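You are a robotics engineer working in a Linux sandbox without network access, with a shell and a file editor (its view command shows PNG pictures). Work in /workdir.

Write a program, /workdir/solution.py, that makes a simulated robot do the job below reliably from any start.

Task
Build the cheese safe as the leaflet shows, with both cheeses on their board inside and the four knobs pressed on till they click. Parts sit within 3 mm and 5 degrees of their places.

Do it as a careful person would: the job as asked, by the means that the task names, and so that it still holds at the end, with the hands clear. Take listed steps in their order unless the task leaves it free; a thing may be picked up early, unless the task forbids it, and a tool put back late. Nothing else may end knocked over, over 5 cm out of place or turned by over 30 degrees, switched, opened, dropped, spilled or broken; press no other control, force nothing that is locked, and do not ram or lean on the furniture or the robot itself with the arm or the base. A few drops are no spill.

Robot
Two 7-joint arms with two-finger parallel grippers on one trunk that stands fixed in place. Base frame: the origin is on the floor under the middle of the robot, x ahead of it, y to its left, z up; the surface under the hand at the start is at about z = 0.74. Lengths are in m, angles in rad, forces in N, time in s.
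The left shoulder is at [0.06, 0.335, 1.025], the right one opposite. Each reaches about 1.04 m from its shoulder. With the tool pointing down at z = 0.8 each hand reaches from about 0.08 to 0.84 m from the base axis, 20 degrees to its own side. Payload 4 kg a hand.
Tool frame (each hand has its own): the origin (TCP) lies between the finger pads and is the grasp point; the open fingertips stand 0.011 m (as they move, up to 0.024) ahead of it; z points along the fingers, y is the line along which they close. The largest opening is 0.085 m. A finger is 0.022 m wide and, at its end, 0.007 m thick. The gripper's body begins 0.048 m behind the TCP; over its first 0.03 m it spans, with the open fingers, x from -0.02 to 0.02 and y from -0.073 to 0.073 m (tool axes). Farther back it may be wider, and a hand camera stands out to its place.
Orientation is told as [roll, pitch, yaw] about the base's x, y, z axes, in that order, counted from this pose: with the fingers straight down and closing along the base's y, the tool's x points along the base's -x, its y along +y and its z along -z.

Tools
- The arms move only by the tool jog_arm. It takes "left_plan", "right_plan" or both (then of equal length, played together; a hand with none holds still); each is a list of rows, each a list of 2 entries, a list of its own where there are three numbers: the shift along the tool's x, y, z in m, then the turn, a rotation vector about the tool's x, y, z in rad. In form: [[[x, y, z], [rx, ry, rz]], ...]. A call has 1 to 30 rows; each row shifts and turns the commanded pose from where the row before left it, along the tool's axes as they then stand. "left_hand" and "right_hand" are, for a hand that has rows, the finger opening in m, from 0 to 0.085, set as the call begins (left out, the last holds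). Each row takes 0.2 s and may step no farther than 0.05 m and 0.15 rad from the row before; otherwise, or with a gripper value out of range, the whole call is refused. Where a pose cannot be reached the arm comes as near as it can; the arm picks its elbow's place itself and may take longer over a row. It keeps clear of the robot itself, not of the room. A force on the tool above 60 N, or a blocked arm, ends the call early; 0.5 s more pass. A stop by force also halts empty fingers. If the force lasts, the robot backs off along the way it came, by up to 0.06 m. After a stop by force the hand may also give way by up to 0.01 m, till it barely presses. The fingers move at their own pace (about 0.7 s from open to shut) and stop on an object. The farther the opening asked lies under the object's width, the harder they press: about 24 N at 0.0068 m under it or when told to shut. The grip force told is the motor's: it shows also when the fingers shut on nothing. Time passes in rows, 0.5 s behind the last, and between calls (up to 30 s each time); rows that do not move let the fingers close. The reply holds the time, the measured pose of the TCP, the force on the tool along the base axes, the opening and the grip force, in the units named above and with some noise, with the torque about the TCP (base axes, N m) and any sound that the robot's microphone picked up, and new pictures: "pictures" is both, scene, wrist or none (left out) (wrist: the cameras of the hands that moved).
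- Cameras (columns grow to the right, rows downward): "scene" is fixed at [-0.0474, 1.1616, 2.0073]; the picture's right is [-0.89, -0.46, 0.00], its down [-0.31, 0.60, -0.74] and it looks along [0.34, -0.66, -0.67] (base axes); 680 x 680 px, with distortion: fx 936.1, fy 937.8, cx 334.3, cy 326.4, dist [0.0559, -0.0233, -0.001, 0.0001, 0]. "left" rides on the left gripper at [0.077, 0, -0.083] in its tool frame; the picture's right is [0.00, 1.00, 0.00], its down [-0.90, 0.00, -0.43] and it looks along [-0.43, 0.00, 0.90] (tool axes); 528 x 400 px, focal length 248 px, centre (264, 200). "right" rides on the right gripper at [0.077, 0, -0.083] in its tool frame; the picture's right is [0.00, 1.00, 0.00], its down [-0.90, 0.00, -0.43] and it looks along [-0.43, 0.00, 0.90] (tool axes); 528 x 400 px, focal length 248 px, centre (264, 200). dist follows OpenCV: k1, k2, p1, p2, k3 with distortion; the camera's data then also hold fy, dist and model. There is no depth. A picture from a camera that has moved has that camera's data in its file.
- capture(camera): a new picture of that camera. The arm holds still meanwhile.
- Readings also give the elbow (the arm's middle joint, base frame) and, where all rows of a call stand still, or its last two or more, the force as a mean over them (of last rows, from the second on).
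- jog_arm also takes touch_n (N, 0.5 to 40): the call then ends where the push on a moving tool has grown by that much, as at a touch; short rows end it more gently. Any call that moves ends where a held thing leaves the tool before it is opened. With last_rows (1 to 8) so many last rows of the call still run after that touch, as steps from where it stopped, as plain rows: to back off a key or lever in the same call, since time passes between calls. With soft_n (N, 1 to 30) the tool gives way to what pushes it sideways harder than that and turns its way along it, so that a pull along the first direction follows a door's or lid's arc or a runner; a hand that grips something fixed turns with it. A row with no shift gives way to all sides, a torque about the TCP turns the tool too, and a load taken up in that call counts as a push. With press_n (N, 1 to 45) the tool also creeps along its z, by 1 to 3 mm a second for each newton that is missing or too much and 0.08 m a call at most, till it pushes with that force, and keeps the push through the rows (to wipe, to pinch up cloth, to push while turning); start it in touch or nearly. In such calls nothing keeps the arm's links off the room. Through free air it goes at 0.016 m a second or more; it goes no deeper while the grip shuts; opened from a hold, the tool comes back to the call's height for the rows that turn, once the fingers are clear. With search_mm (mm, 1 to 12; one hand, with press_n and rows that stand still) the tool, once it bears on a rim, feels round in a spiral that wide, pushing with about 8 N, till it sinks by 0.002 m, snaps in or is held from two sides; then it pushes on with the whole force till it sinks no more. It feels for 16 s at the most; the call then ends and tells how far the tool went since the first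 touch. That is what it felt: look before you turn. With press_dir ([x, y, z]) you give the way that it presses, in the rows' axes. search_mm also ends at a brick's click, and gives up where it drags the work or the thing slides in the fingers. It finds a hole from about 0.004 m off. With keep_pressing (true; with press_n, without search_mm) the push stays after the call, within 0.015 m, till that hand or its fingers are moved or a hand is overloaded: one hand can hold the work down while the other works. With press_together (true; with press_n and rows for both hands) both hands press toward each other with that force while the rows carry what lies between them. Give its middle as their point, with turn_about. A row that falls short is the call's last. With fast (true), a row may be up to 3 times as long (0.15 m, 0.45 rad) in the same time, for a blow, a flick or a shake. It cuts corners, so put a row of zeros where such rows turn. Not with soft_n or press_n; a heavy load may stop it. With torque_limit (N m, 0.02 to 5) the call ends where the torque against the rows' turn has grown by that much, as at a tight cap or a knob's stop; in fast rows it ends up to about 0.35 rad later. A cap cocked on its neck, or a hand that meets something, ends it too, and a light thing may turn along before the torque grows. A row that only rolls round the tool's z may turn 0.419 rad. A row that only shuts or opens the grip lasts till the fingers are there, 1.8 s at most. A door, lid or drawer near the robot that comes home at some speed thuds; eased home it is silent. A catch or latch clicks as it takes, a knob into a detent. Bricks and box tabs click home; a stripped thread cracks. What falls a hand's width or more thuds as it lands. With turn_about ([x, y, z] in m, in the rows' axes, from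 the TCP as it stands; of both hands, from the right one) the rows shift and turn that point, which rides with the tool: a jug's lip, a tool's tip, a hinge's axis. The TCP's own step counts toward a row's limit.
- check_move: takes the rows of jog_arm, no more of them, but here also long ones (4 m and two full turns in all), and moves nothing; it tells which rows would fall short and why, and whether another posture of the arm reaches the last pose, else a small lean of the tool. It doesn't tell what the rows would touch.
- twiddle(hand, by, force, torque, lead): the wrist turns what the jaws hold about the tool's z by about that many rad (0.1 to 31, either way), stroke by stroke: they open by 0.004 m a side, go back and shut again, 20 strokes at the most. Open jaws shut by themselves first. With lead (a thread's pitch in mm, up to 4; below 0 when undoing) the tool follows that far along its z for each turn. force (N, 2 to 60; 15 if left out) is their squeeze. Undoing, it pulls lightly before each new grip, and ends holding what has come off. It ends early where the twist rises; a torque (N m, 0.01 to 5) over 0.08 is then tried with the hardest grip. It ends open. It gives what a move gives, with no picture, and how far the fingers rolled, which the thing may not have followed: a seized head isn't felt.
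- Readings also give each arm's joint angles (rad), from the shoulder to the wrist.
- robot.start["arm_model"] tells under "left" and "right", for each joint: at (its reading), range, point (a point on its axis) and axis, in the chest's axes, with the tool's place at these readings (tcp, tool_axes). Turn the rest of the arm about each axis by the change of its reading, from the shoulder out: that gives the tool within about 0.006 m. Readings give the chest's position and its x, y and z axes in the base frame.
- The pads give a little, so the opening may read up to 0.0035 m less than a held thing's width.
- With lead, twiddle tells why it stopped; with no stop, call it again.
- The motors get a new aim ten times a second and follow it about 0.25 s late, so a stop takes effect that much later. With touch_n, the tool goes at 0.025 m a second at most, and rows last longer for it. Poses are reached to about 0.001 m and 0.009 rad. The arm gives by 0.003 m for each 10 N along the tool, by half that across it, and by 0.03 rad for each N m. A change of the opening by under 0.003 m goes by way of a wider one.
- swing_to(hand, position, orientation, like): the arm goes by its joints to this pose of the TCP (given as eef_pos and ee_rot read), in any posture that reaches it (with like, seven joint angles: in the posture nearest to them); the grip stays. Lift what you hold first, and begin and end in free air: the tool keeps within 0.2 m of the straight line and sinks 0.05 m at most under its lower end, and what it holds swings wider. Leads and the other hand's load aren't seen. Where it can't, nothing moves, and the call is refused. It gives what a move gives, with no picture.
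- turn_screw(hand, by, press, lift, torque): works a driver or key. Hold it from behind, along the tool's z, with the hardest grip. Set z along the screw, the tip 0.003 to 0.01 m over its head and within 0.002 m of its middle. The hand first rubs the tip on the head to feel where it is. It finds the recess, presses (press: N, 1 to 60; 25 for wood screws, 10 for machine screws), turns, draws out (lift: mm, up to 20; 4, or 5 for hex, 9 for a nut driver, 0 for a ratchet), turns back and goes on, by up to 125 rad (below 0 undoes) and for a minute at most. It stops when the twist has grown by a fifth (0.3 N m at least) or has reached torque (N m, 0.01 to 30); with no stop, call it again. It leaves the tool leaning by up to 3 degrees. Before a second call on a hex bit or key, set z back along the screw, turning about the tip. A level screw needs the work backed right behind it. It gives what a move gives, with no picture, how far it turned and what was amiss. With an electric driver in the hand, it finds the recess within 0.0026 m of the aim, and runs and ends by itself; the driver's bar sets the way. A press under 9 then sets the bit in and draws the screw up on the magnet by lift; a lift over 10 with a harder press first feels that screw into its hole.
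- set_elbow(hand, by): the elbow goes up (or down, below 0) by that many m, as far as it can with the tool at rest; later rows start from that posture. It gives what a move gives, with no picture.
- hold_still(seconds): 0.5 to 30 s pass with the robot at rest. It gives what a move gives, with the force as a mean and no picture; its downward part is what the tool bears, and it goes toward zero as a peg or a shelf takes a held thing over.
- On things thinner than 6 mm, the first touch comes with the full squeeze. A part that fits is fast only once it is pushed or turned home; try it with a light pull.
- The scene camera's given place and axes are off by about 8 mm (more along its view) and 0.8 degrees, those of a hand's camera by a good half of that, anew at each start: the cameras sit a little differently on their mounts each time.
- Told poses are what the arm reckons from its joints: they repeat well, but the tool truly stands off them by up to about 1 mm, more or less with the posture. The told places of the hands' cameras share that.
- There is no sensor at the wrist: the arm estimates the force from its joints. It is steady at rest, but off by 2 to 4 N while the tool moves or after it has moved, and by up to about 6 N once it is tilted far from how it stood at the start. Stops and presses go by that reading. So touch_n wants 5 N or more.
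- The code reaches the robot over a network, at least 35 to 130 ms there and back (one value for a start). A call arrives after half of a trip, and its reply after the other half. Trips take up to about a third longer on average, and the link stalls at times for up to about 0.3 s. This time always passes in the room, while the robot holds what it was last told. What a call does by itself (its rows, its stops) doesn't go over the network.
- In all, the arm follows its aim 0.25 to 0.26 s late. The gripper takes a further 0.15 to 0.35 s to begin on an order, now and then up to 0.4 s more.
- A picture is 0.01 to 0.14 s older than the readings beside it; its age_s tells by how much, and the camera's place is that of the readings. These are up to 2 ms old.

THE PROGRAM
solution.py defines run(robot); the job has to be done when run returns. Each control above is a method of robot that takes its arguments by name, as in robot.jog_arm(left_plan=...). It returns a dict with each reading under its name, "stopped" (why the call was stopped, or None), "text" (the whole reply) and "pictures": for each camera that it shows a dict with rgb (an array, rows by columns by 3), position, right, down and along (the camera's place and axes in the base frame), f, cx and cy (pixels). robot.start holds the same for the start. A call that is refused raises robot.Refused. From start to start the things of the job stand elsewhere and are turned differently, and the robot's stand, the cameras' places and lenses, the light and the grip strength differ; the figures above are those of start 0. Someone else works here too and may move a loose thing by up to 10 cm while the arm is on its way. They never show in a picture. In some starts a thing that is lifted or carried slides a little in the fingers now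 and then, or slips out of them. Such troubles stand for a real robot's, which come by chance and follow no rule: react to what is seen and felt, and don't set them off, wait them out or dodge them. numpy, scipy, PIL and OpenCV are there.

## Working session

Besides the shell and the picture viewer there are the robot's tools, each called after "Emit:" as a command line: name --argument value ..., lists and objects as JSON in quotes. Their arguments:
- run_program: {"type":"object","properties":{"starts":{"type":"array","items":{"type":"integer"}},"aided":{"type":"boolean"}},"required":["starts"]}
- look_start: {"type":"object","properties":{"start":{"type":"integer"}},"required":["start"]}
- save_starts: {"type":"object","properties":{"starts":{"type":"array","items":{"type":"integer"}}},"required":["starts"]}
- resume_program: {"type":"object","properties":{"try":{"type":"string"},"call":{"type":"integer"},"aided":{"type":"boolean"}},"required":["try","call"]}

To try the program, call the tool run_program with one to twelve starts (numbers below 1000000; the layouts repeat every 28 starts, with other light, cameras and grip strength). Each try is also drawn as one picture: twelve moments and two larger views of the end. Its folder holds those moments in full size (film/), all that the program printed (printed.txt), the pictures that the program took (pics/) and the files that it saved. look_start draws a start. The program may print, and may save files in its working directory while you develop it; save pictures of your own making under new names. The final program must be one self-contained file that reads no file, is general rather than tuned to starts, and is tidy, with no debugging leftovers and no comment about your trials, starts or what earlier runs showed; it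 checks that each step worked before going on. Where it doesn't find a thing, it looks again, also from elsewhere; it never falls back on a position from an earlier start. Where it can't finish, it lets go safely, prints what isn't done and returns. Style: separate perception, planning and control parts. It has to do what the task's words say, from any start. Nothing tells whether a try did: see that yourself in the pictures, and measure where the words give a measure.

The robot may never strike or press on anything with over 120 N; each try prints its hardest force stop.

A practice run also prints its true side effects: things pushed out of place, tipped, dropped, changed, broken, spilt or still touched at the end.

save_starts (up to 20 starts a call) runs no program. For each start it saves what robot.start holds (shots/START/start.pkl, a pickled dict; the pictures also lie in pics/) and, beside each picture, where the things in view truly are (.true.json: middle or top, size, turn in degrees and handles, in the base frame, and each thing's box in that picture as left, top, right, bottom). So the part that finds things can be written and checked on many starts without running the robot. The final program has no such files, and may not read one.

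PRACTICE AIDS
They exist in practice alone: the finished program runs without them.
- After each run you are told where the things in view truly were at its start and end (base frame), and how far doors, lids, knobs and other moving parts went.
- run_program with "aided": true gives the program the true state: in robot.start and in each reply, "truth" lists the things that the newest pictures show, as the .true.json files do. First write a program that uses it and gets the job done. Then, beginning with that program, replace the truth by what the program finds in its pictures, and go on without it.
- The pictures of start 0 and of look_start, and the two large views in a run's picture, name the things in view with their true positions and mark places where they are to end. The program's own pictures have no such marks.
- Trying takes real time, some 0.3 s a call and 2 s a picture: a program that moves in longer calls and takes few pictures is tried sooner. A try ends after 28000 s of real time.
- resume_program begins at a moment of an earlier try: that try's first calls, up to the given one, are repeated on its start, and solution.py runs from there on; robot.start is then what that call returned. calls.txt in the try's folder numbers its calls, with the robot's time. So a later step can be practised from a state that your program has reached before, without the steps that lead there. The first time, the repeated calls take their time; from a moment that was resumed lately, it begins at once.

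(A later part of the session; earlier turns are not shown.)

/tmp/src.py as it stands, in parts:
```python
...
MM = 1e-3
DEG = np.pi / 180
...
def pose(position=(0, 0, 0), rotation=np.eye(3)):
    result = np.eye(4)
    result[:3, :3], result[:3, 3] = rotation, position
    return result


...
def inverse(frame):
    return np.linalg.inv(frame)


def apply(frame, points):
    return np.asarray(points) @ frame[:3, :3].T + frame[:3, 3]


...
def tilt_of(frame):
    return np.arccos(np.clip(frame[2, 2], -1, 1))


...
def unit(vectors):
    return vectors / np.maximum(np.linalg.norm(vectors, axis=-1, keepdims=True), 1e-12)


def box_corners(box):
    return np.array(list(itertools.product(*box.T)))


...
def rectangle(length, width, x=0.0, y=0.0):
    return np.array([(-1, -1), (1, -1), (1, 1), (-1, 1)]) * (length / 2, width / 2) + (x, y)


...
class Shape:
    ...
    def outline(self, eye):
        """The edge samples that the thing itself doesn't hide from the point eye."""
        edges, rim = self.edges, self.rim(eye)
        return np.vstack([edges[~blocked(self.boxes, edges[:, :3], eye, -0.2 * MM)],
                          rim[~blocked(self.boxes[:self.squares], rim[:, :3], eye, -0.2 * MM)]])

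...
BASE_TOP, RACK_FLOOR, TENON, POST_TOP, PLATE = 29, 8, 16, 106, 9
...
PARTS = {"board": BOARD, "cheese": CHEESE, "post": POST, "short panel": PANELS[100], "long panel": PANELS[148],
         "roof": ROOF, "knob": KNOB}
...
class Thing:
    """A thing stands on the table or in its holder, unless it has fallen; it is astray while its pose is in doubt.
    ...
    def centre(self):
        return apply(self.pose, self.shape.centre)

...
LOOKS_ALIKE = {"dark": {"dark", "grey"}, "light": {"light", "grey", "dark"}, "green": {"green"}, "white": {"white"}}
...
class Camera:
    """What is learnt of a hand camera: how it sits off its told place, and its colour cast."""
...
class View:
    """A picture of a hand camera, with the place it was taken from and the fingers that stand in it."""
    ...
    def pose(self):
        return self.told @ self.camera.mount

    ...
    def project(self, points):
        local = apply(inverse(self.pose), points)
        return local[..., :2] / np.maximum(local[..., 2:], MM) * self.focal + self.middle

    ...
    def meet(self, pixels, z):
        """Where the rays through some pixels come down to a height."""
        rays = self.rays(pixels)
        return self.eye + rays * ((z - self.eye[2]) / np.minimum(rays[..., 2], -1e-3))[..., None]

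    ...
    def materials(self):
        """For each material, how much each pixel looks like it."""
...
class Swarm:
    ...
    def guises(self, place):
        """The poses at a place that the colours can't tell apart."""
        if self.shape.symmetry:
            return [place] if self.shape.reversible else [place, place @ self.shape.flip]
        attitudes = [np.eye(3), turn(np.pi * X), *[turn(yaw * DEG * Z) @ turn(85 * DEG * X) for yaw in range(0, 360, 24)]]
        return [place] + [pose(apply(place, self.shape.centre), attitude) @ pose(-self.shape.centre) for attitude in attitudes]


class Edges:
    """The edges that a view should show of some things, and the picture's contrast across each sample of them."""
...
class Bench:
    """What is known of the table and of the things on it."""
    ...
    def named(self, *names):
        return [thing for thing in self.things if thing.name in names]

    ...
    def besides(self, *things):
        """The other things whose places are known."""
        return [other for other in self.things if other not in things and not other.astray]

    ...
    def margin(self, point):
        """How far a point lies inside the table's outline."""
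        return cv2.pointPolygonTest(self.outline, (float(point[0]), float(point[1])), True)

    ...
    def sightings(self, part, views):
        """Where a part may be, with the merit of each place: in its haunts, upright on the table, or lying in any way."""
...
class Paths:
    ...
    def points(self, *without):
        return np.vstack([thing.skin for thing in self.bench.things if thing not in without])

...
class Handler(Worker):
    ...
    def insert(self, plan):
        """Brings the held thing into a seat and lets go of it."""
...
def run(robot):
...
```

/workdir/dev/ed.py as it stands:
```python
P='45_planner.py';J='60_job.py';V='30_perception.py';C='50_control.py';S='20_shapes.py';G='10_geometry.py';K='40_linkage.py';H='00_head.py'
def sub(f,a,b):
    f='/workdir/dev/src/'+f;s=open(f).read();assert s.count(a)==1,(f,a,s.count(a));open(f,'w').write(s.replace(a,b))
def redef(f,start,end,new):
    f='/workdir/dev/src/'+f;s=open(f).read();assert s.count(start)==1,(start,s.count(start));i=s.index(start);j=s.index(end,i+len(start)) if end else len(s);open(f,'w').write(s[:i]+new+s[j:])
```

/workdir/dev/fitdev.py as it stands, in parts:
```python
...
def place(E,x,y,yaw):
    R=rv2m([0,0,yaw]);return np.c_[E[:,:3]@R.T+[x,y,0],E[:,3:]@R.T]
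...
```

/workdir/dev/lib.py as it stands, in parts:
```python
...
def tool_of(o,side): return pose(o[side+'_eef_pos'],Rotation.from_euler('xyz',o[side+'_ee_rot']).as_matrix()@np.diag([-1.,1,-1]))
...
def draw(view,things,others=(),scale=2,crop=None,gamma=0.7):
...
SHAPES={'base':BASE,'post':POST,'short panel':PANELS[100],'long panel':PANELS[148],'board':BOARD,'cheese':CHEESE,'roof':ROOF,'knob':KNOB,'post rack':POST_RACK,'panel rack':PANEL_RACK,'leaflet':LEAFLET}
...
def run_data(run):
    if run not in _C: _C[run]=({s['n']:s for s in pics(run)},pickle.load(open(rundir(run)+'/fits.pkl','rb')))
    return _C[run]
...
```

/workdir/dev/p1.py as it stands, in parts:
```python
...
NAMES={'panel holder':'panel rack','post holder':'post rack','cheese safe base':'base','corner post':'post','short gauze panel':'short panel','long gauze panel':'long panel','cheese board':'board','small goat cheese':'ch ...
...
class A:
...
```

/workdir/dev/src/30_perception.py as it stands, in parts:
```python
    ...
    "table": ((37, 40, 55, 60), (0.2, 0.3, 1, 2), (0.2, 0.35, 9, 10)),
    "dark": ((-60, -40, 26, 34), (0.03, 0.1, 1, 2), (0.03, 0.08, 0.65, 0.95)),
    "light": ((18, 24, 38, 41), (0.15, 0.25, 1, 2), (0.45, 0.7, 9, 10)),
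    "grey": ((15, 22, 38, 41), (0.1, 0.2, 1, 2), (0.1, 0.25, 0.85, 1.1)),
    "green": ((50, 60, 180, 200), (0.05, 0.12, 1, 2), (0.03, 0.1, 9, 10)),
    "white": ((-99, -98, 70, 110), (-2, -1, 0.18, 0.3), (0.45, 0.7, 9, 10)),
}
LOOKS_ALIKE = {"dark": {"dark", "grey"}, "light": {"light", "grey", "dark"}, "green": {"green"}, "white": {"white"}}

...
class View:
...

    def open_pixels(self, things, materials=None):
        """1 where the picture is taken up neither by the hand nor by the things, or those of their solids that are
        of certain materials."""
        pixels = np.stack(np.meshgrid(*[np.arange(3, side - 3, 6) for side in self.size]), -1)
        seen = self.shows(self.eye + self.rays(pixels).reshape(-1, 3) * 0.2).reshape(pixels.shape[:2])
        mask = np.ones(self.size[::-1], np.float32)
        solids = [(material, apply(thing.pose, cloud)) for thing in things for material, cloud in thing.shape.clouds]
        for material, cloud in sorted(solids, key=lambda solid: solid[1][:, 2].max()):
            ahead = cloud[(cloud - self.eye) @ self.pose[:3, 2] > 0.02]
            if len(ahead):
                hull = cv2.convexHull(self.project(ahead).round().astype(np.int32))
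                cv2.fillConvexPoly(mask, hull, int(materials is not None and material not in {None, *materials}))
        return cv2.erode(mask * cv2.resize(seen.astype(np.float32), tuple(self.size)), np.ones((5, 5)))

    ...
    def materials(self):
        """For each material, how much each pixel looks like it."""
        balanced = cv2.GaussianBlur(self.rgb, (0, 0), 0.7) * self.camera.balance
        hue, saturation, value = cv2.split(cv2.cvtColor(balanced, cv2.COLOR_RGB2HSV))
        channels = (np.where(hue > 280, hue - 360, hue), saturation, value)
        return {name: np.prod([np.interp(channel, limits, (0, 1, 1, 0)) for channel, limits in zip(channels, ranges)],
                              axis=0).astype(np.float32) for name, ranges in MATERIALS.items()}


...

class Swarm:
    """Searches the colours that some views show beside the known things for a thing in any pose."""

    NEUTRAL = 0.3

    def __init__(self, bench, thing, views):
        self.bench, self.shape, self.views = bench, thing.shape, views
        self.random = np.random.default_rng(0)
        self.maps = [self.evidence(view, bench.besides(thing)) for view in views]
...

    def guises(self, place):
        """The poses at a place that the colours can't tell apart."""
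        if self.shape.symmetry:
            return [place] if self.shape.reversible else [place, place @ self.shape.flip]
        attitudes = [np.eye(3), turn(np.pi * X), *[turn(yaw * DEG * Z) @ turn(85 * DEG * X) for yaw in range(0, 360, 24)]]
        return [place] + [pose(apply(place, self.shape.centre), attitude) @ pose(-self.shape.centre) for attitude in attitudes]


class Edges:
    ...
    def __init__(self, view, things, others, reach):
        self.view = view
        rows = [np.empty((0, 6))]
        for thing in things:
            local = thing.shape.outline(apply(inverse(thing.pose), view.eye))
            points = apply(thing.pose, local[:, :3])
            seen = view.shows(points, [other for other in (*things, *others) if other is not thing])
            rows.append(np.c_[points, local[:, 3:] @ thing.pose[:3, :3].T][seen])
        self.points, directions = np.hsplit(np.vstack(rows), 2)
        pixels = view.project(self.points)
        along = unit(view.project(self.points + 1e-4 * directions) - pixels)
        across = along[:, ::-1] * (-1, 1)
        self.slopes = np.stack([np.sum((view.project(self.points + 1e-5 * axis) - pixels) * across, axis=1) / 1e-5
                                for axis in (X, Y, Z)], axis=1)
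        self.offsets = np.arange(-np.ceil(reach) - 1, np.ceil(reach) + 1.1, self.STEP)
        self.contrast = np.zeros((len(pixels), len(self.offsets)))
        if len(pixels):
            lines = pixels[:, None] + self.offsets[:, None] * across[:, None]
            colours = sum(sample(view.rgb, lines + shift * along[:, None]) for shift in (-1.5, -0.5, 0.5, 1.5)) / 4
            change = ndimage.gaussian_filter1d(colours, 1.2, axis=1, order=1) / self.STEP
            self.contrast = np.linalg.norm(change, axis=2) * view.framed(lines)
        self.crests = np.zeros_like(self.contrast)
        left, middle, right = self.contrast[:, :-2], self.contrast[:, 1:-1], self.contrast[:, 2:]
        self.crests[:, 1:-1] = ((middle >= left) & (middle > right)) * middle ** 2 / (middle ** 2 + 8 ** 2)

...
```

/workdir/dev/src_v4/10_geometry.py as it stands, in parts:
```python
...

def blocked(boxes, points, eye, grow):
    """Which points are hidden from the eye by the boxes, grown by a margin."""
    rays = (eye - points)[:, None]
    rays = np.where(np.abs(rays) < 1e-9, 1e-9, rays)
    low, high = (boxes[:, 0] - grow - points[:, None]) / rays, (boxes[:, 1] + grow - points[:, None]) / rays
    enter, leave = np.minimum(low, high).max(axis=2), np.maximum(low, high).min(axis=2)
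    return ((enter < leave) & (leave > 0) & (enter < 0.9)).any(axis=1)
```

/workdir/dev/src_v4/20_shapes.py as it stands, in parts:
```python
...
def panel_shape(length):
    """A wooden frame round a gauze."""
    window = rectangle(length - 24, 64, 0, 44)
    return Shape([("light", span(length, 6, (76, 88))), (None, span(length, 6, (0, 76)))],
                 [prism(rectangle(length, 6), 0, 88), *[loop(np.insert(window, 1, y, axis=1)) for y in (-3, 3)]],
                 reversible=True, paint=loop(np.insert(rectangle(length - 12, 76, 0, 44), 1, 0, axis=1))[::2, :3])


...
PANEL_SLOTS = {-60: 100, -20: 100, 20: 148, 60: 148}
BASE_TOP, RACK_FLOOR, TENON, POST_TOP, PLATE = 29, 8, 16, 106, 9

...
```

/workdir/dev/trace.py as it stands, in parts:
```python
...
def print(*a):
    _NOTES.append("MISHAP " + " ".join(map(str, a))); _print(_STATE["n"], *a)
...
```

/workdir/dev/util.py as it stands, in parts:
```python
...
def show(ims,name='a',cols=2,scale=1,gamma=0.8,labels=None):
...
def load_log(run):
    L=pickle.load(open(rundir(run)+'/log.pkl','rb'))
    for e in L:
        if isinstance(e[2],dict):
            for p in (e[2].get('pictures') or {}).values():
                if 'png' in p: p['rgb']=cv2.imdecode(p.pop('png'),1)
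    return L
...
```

View /workdir/dev/a.png

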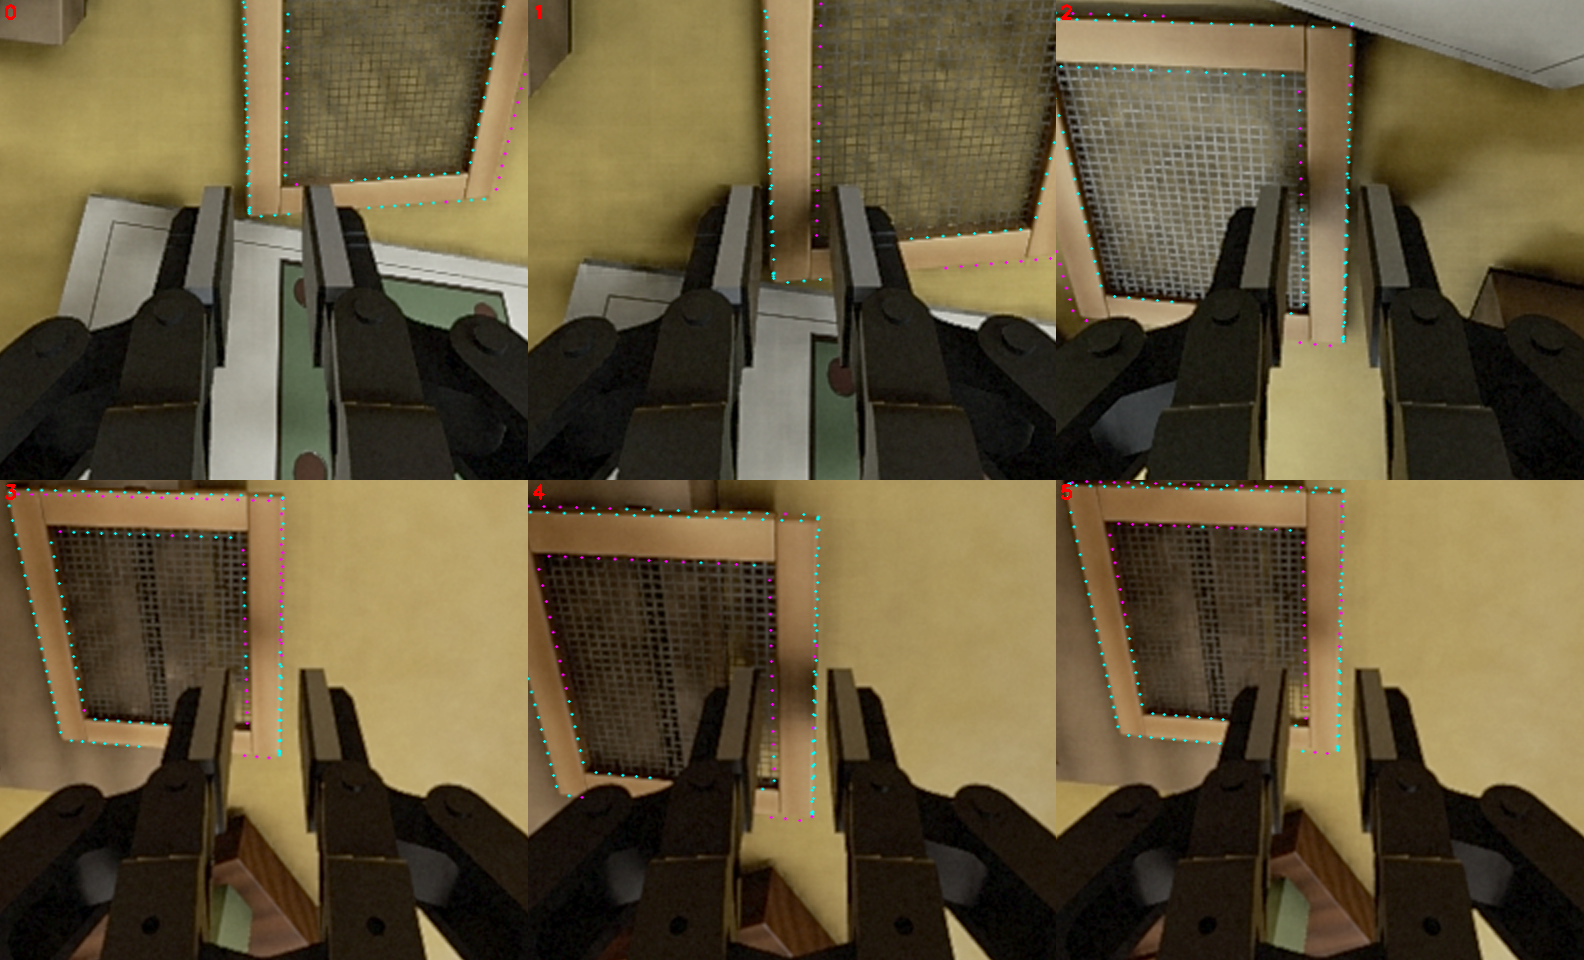

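```bash
cd /workdir/dev; cp -r src src_v4b; cat > e1.py <<'E'
from ed import *
redef(G,'def blocked(',None,'''def crossings(boxes, origins, rays):
    """Where along each ray it enters each box; endless where it misses the box."""
    origins, rays = np.atleast_2d(origins)[:, None], np.where(np.abs(rays) < 1e-9, 1e-9, rays)[:, None]
    low, high = (boxes[:, 0] - origins) / rays, (boxes[:, 1] - origins) / rays
    enter, leave = np.minimum(low, high).max(axis=2), np.maximum(low, high).min(axis=2)
    return np.where((enter < leave) & (leave > 0), enter, np.inf)


def blocked(boxes, points, eye, grow):
    """Which points are hidden from the eye by the boxes, grown by a margin."""
    return (crossings(boxes + np.outer((-1, 1), [grow] * 3), points, eye - points) < 0.9).any(axis=1)
''')
sub(S,'''    window = rectangle(length - 24, 64, 0, 44)
''','''    window = rectangle(length - 2 * RAIL, 88 - 2 * RAIL, 0, 44)
''')
sub(S,"rectangle(length - 12, 76, 0, 44)","rectangle(length - RAIL, 88 - RAIL, 0, 44)")
sub(S,"BASE_TOP, RACK_FLOOR, TENON, POST_TOP, PLATE = 29, 8, 16, 106, 9","BASE_TOP, RACK_FLOOR, TENON, POST_TOP, RAIL, PLATE = 29, 8, 16, 106, 11, 9")
sub(V,'''    "dark": ((-60, -40, 26, 34),''','''    "dark": ((-60, -40, 26, 34),''')
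sub(V,'''    "green": ((50, 60, 180, 200),''','''    "green": ((50, 60, 170, 190),''')
sub(V,'''    "white": ((-99, -98, 70, 110),''','''    "white": ((-170, -150, 70, 110),''')
sub(V,"np.where(hue > 280, hue - 360, hue)","np.where(hue > 190, hue - 360, hue)")
sub(V,'''LOOKS_ALIKE = {"dark": {"dark", "grey"}, "light": {"light", "grey", "dark"}, "green": {"green"}, "white": {"white"}}''',
'''LOOKS_ALIKE = {"dark": {"dark", "grey", None}, "light": {"light", "grey", "dark", None}, "green": {"green"}, "white": {"white"}}''')
sub(V,"material not in {None, *materials}","material not in materials")
sub(V,'''    def open_pixels(self''','''    def pixels(self, step=1):
        """A grid over the picture."""
        return np.stack(np.meshgrid(*[np.arange(step // 2, side, step) for side in self.size]), -1)

    def depths(self, things):
        """For each pixel, how far along the view the nearest of the things is."""
        pixels = self.pixels(2)
        rays, nearest = self.rays(pixels).reshape(-1, 3), 9.0
        for thing in things:
            ahead = crossings(thing.shape.boxes, apply(inverse(thing.pose), self.eye), rays @ thing.pose[:3, :3])
            nearest = np.minimum(nearest, ahead.min(axis=1))
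        return cv2.resize(nearest.reshape(pixels.shape[:2]), tuple(self.size), interpolation=cv2.INTER_NEAREST)

    def open_pixels(self''')
sub(V,'''        pixels = np.stack(np.meshgrid(*[np.arange(3, side - 3, 6) for side in self.size]), -1)
''','''        pixels = self.pixels(4)
''')
sub(V,'''        pixels = view.project(self.points)
        along = unit(view.project(self.points + 1e-4 * directions) - pixels)
''','''        pixels = view.project(self.points)
        along = unit(view.project(self.points + 1e-4 * directions) - pixels)
        self.strokes = view.project(self.points[:, None] + np.array([-5 * MM, 5 * MM])[:, None] * directions[:, None])
''')
redef(V,'class Swarm:','    def guises(','''class Clues:
    """How much each pixel of a view speaks for a thing: by its colour, and by edges that no known thing accounts for."""

    WAYS = 8

    def __init__(self, bench, thing, view):
        known, material = bench.besides(thing), thing.shape.materials[0]
        self.view, self.maps = view, {}
        self.depths = (view.depths(known) + 4 * MM) * (view.open_pixels(bench.named("leaflet")) > 0.5)
        ground = view.meet(view.pixels(), bench.height)[..., :2] - bench.outline.mean(axis=0)
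        sides = np.roll(bench.outline, 1, axis=0) - bench.outline
        on_table = (np.abs(ground @ unit(sides).T) < np.linalg.norm(sides, axis=1) / 2 - 12 * MM).all(axis=2)
        own, telling = view.materials[material], view.open_pixels(known, LOOKS_ALIKE[material]) * on_table
        self.colour = (own * (0.15 + 0.85 * telling) - 0.6 * (1 - own)).astype(np.float32)
        self.lines = self.new_lines(known, on_table & (self.depths > 0))
        self.leads = (np.maximum(self.colour - 0.2, 0) * (self.depths > 0)
                      + own * cv2.blur(np.max(self.lines, axis=0), (9, 9)) + 1e-9)

    def new_lines(self, known, wanted):
        """The edge pixels that lie on no outline of a known thing, in one map for each way that they may run."""
        smooth = cv2.GaussianBlur(self.view.rgb, (0, 0), 1.1)
        across, down = cv2.Sobel(smooth, -1, 1, 0), cv2.Sobel(smooth, -1, 0, 1)
        lines = cv2.Canny(across.astype(np.int16), down.astype(np.int16), 24, 48, L2gradient=True) * wanted
        cv2.polylines(lines, Edges(self.view, known, (), 0).strokes.round().astype(np.int32), False, 0, 4)
        doubled = np.angle(-np.sum((across + 1j * down) ** 2, axis=2))
        return [((np.cos(doubled - 2 * np.pi * way / self.WAYS) > 0.7) & (lines > 0)).astype(np.float32)
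                for way in range(self.WAYS)]

    def blurred(self, blur):
        """The colour map and the line maps for a thing that is off by some pixels; crowded lines count for less."""
        if blur not in self.maps:
            near = [np.minimum(2.5 * blur * cv2.GaussianBlur(lines, (0, 0), blur), 1) for lines in self.lines]
            self.maps[blur] = np.array([cv2.GaussianBlur(self.colour, (0, 0), blur),
                                        *[lines - cv2.GaussianBlur(lines, (0, 0), 4 + 2 * blur) for lines in near]])
        return self.maps[blur]

    def read(self, points, directions, blur):
        """The colour clue at some points, or the line clue for edges through them; zero where they are hidden."""
        view, frame = self.view, self.view.pose.astype(np.float32)
        x, y, depth = np.moveaxis((points - frame[:3, 3]) @ frame[:3, :3], -1, 0)
        x, y = x / np.maximum(depth, MM), y / np.maximum(depth, MM)
        column, row = (np.clip(at * view.focal + middle + 0.5, 0, side - 1).astype(int)
                       for at, middle, side in zip((x, y), view.middle.tolist(), view.size.tolist()))
        layer = 0
        if directions is not None:
            right, down, along = np.moveaxis(directions @ frame[:3, :3], -1, 0)
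            layer = 1 + np.round(np.arctan2(down - y * along, right - x * along) / np.pi * self.WAYS).astype(int) % self.WAYS
        return self.blurred(blur)[layer, row, column] * (depth < self.depths[row, column])


class Swarm:
    """Searches some views for a thing in any pose."""

    def __init__(self, bench, thing, views):
        self.floor, self.shape = bench.height, thing.shape
        self.random = np.random.default_rng(0)
        self.clues = [Clues(bench, thing, view) for view in views]
        self.paint = self.random.permutation(self.shape.paint) - self.shape.centre
        self.edges = self.random.permutation(self.shape.edges) - np.r_[self.shape.centre, 0, 0, 0]

    def scores(self, rotations, centres, blur, count=None):
        """How much the views speak for the thing, for each rotation and place of its centre, by so many samples."""
        def turned_by(vectors):
            return (rotations.reshape(-1, 3) @ vectors[:count].T).reshape(len(rotations), 3, -1).swapaxes(1, 2).astype(np.float32)

        centres = centres[:, None].astype(np.float32)
        paint, edges, ways = turned_by(self.paint) + centres, turned_by(self.edges[:, :3]) + centres, turned_by(self.edges[:, 3:])
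        return sum(clues.read(paint, None, blur).mean(axis=1) + 3 * clues.read(edges, ways, blur).sum(axis=1) / max(edges.shape[1], 1)
                   for clues in self.clues)

    def credit(self, place):
        return self.scores(place[None, :3, :3], apply(place, self.shape.centre)[None], 1.5)[0]

    def above_table(self, rotations, centres):
        hull = self.shape.hoops[::3] if self.shape.symmetry == 0 else box_corners(self.shape.boxes[0])
        lowest = self.floor - (rotations[:, 2] @ (hull - self.shape.centre).T).min(axis=1)
        return np.c_[centres[:, :2], np.maximum(centres[:, 2], lowest)]

    def scatter(self, clues, count):
        """Random poses, most of them low and with a level edge, that put some of the paint on a promising pixel."""
        random, view, weights = self.random, clues.view, clues.leads.ravel().astype(float)
        chosen = random.choice(len(weights), count, p=weights / weights.sum())
        hits = view.meet(np.c_[chosen % view.size[0], chosen // view.size[0]], self.floor + 0.18 * random.random(count) ** 2.5)
        quarters = np.c_[random.integers(2, size=count), random.integers(4, size=count), 4 * random.random(count)]
        askew = random.normal(size=(count, 3)) * random.choice((0, 0, 0.2), (count, 1))
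        quarters[:, 1] += random.random(count) * (random.random(count) < 0.5)
        rotations = (Rotation.from_rotvec(askew) * Rotation.from_euler("zxz", quarters * np.pi / 2)).as_matrix()
        spots = random.choice(self.paint, count)
        return rotations, self.above_table(rotations, hits - np.einsum("nij,nj->ni", rotations, spots))

    def distinct(self, rotations, centres, scores, count, distance):
        """The indices of the best few poses of which no two are alike."""
        spreads = rotations * self.shape.size ** 2 @ rotations.swapaxes(1, 2) / (4 * self.shape.size.max())
        order = np.argsort(-scores)[:6000]
        traits, kept = np.c_[centres, spreads.reshape(-1, 9)][order], []
        while len(order) and len(kept) < count:
            kept.append(order[0])
            apart = np.linalg.norm(traits - traits[0], axis=1) > distance
            order, traits = order[apart], traits[apart]
        return kept

    def search(self):
        """The poses that suit the views best."""
        shares = np.sqrt([clues.leads.sum() for clues in self.clues])
        counts = shares / shares.sum() * (250000 if self.shape.symmetry else 30000)
        seeds = [self.scatter(clues, int(count) + 1) for clues, count in zip(self.clues, counts)]
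        rotations, centres = map(np.concatenate, zip(*seeds))
        scores = np.concatenate([self.scores(rotations[at:at + 9999], centres[at:at + 9999], 5, 16)
                                 for at in range(0, len(centres), 9999)])
        for spread, blur, count in ((9, 5, 400), (7, 4, 300), (5, 3, 200), (4, 3, 100), (3, 2, 50), (2, 1.5, 30)):
            best = self.distinct(rotations, centres, scores, count, 10 * MM)
            rotations, centres = rotations[best], centres[best]
            for _ in range(3):
                rotations, centres = np.repeat(rotations, 24, axis=0), np.repeat(centres, 24, axis=0)
                steps = self.random.normal(size=(len(centres), 6)) * spread * MM * (np.arange(len(centres)) % 24 > 0)[:, None]
                rotations = rotations @ Rotation.from_rotvec(steps[:, 3:] / self.shape.radii / 2).as_matrix()
                centres = self.above_table(rotations, centres + steps[:, :3] / 2)
                scores = self.scores(rotations, centres, blur, 48)
                best = scores.reshape(-1, 24).argmax(axis=1) + np.arange(0, len(scores), 24)
                rotations, centres, scores = rotations[best], centres[best], scores[best]
        return [pose(centres[index], rotations[index]) @ pose(-self.shape.centre)
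                for index in self.distinct(rotations, centres, scores, 5, 12 * MM) if scores[index] > 0.4 * scores.max()]

''')
E
python e1.py; cat > r1.py <<'E'
# offline: replay the reviews of a run
from lib import *
from p1 import NAMES,A
import sys
def reviews(run): return [f for f in run_data(run)[1] if f['n']==-1]
def restore(run,f):
    P=run_data(run)[0];B=Bench();B.outline=f['outline'];B.height=f['height']
    B.things=[Thing(b[0],SHAPES[b[0]],b[1].copy(),None,b[3],b[4]) for b in f['bench']]
    for t,b in zip(B.things,f['bench']):
        t.holder=None if b[2] is None else B.things[b[2]]
        if len(b)>5: t.haunts=[(None if h is None else B.things[h],p) for h,p in b[5]]
    views=[]
    for n,m,bal in zip(f['ns'],f['mounts'],f['balance']):
        s=P[n];c=Camera();c.mount,c.balance=m,bal;views.append(View(s['pic'],c,tool_of(s['out'],s['side']),s['out'][s['side']+'_width']))
    T=[]
    for n in f['ns']:
        tr=P[n]['out'].get('truth') or [];T+=tr['things'] if isinstance(tr,dict) else tr
    return B,views,T
def err(t,T,B=None):
    m=[x for x in T if NAMES.get(x['name'])==t.name and not (B and any(np.linalg.norm(o.centre-x['centre'])<0.012 for o in B.things if o.name==t.name and not o.astray))]
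    if not m: return '?'
    x=min(m,key=lambda x:np.linalg.norm(t.centre-x['centre']));return f"{np.linalg.norm(t.centre-x['centre'])*1e3:.0f}mm t{tilt_of(t.pose)/DEG:.0f}/{x['tilt']}"
def arms_of(run): st=load_log(run)[0][2];return [A(st,'left'),A(st,'right')]
def cases(args):
    for arg in args:
        run,*ns=arg.split(':');run='026_start'+run if '_' not in run else run
        for f in reviews(run):
            if ns and str(f['ns'][0]) not in ns or len(f['ns'])>8: continue
            B,views,T=restore(run,f)
            for part in [t for t in B.things if t.astray and t.name in PARTS]: yield f"{run[1:3]}_{run[9:]}:{f['ns'][0]} v{len(views)} {part.name}",B,views,T,part
if __name__=='__main__':
    for label,B,views,T,part in cases(sys.argv[1:]):
        t0=time.time();W=Swarm(B,part,views);S=[(m,W.credit(t.pose),t) for m,t in B.sightings(part,views)];S=sorted(S,key=lambda x:-x[0]-0.1*x[1])
        o=[S[0]]
        for x in S[1:]:
            if len(o)<3 and all(np.linalg.norm(x[2].centre-y[2].centre)>0.008 for y in o): o.append(x)
        print(label,' '.join(f'[{m:.2f} {c:.1f} {err(t,T,B)}]' for m,c,t in o),f'{time.time()-t0:.0f}s',flush=True)
E
export OMP_NUM_THREADS=1; (python r1.py 140 144:145:154 145:223:233 143:175:185:318:326:337 > /tmp/o1 2>&1 &  python r1.py 151:105:114 148:33:245:253:264 149:314:323 > /tmp/o2 2>&1; wait); cat /tmp/o1 /tmp/o2 | cut -c1-150
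```

```text
26_140:46 v3 cheese [0.10 0.0 311mm t0/102] [0.02 -0.3 60mm t0/102] [0.02 -0.6 798mm t0/102] 5s
26_140:56 v8 cheese [0.36 -0.1 666mm t84/102] [0.35 0.0 637mm t99/102] [0.35 0.0 641mm t83/102] 26s
26_144:145 v3 post [0.62 1.8 2mm t0/0] [0.40 0.8 11mm t22/0] [0.40 0.5 26mm t178/0] 6s
26_144:154 v8 post [0.51 1.8 133mm t91/0] [0.52 1.3 142mm t88/0] [0.45 1.6 153mm t91/0] 15s
26_145:223 v3 long panel [0.76 2.6 2mm t0/0] [0.45 0.7 28mm t44/0] [0.46 0.1 24mm t149/0] 7s
26_145:233 v8 long panel [0.75 3.2 2mm t0/0] [0.57 2.1 10mm t26/0] [0.61 1.6 12mm t178/0] 21s
26_143:175 v3 short panel [0.64 1.8 9mm t83/109] [0.56 1.5 18mm t65/109] [0.54 0.9 54mm t33/109] 10s
26_143:185 v8 short panel [0.74 5.7 2mm t67/109] [0.48 4.8 67mm t27/109] [0.44 4.6 45mm t46/109] 23s
26_143:318 v3 short panel [0.88 1.2 1mm t0/0] [0.87 -0.2 345mm t63/0] [0.74 0.9 297mm t48/0] 10s
26_143:326 v3 short panel [0.65 1.5 687mm t38/0] [0.67 0.3 619mm t39/0] [0.65 0.3 667mm t38/0] 7s
26_143:337 v8 short panel [0.39 3.2 508mm t40/0] [0.39 2.2 498mm t26/0] [0.33 2.8 643mm t39/0] 18s
26_151:105 v3 post [0.57 1.5 1mm t0/0] [0.41 1.0 18mm t14/0] [0.38 0.8 16mm t6/0] 6s
26_151:114 v8 post [0.74 1.3 2mm t0/0] [0.26 0.3 162mm t10/0] [0.16 0.5 173mm t154/0] 17s
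26_148:33 v3 board [0.78 5.6 2mm t0/0] [0.76 5.6 29mm t180/0] [0.53 4.6 8mm t11/0] 7s
26_148:245 v3 long panel [0.73 2.3 1mm t40/40] [0.37 0.6 352mm t15/40] [0.29 1.1 321mm t172/40] 6s
26_148:253 v3 long panel [0.34 -0.9 141mm t0/40] [0.00 1.3 468mm t133/40] [0.00 1.3 524mm t143/40] 6s
26_148:264 v8 long panel [0.72 3.4 2mm t40/40] [0.59 0.2 129mm t6/40] [0.35 1.9 605mm t33/40] 15s
26_149:314 v3 roof [0.66 3.4 2mm t14/14] [0.69 2.8 31mm t166/14] [0.41 2.3 49mm t171/14] 10s
26_149:323 v8 roof [0.75 8.4 2mm t14/14] [0.75 7.4 32mm t166/14] [0.37 6.3 12mm t8/14] 30s
```

```bash
cd /workdir/dev; cat > r4.py <<'E'
# draw the best sighting and the clue maps:  r4.py run:firstview ...
from r1 import *
ims=[]
for label,B,views,T,part in cases(sys.argv[1:]):
    W=Swarm(B,part,views);m,t=max(B.sightings(part,views),key=lambda x:x[0]+0.1*W.credit(x[1].pose));print(label,m,t.centre.round(3))
    cs=sorted(W.clues,key=lambda c:-len(Edges(c.view,[t],B.besides(part),3).points))[:2]
    for c in cs:
        g=np.clip(0.4+0.6*c.colour*(c.depths>0),0,1)*255;im=np.repeat(g[...,None],3,2).astype(np.uint8);im[np.max(c.lines,0)>0]=(255,0,0)
        ims+=[draw(c.view,[t],B.besides(part),scale=1),im]
show(ims,cols=4,scale=0.75,gamma=1)
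E
python r4.py 143:326:337 144:154 140:46; cat > /tmp/a.py <<'E'
import sys; sys.path.insert(0,'/workdir/dev')
from r1 import *
for label,B,views,T,part in cases(['140:46']):
    for v in views:
        u=v.project(np.array([.655,-.455,.789])).astype(int);b=cv2.GaussianBlur(v.rgb,(0,0),2)*v.camera.balance;h=cv2.cvtColor(b,cv2.COLOR_RGB2HSV)
        print([h[u[1]+dy,u[0]+dx].round(2).tolist() for dx,dy in ((0,0),(8,0),(-8,0),(0,8),(0,-8))])
E
python /tmp/a.py
```

```text
26_143:326 v3 short panel 0.6529337735431803 [0.335 0.287 0.719]
26_143:337 v8 short panel 0.3853835109141831 [0.839 0.045 0.761]
26_144:154 v8 post 0.5098616041204294 [ 0.6   -0.035  0.75 ]
26_140:46 v3 cheese 0.1 [ 0.498 -0.186  0.794]
[[40.45000076293945, 0.30000001192092896, 0.7799999713897705], [39.40999984741211, 0.33000001311302185, 0.75], [40.61000061035156, 0.28999999165534973, 0.75], [40.59000015258789, 0.2800000011920929, 0.8500000238418579], [34.2599983215332, 0.5400000214576721, 0.8600000143051147]]
[[33.43000030517578, 0.6000000238418579, 0.46000000834465027], [37.7599983215332, 0.4300000071525574, 0.46000000834465027], [32.13999938964844, 0.6200000047683716, 0.7400000095367432], [38.04999923706055, 0.4000000059604645, 0.5299999713897705], [33.459999084472656, 0.5899999737739563, 0.8700000047683716]]
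[[39.220001220703125, 0.3499999940395355, 0.8700000047683716], [37.04999923706055, 0.44999998807907104, 0.4300000071525574], [40.81999969482422, 0.30000001192092896, 1.0199999809265137], [39.380001068115234, 0.30000001192092896, 0.949999988079071], [39.91999816894531, 0.33000001311302185, 0.9300000071525574]]
```

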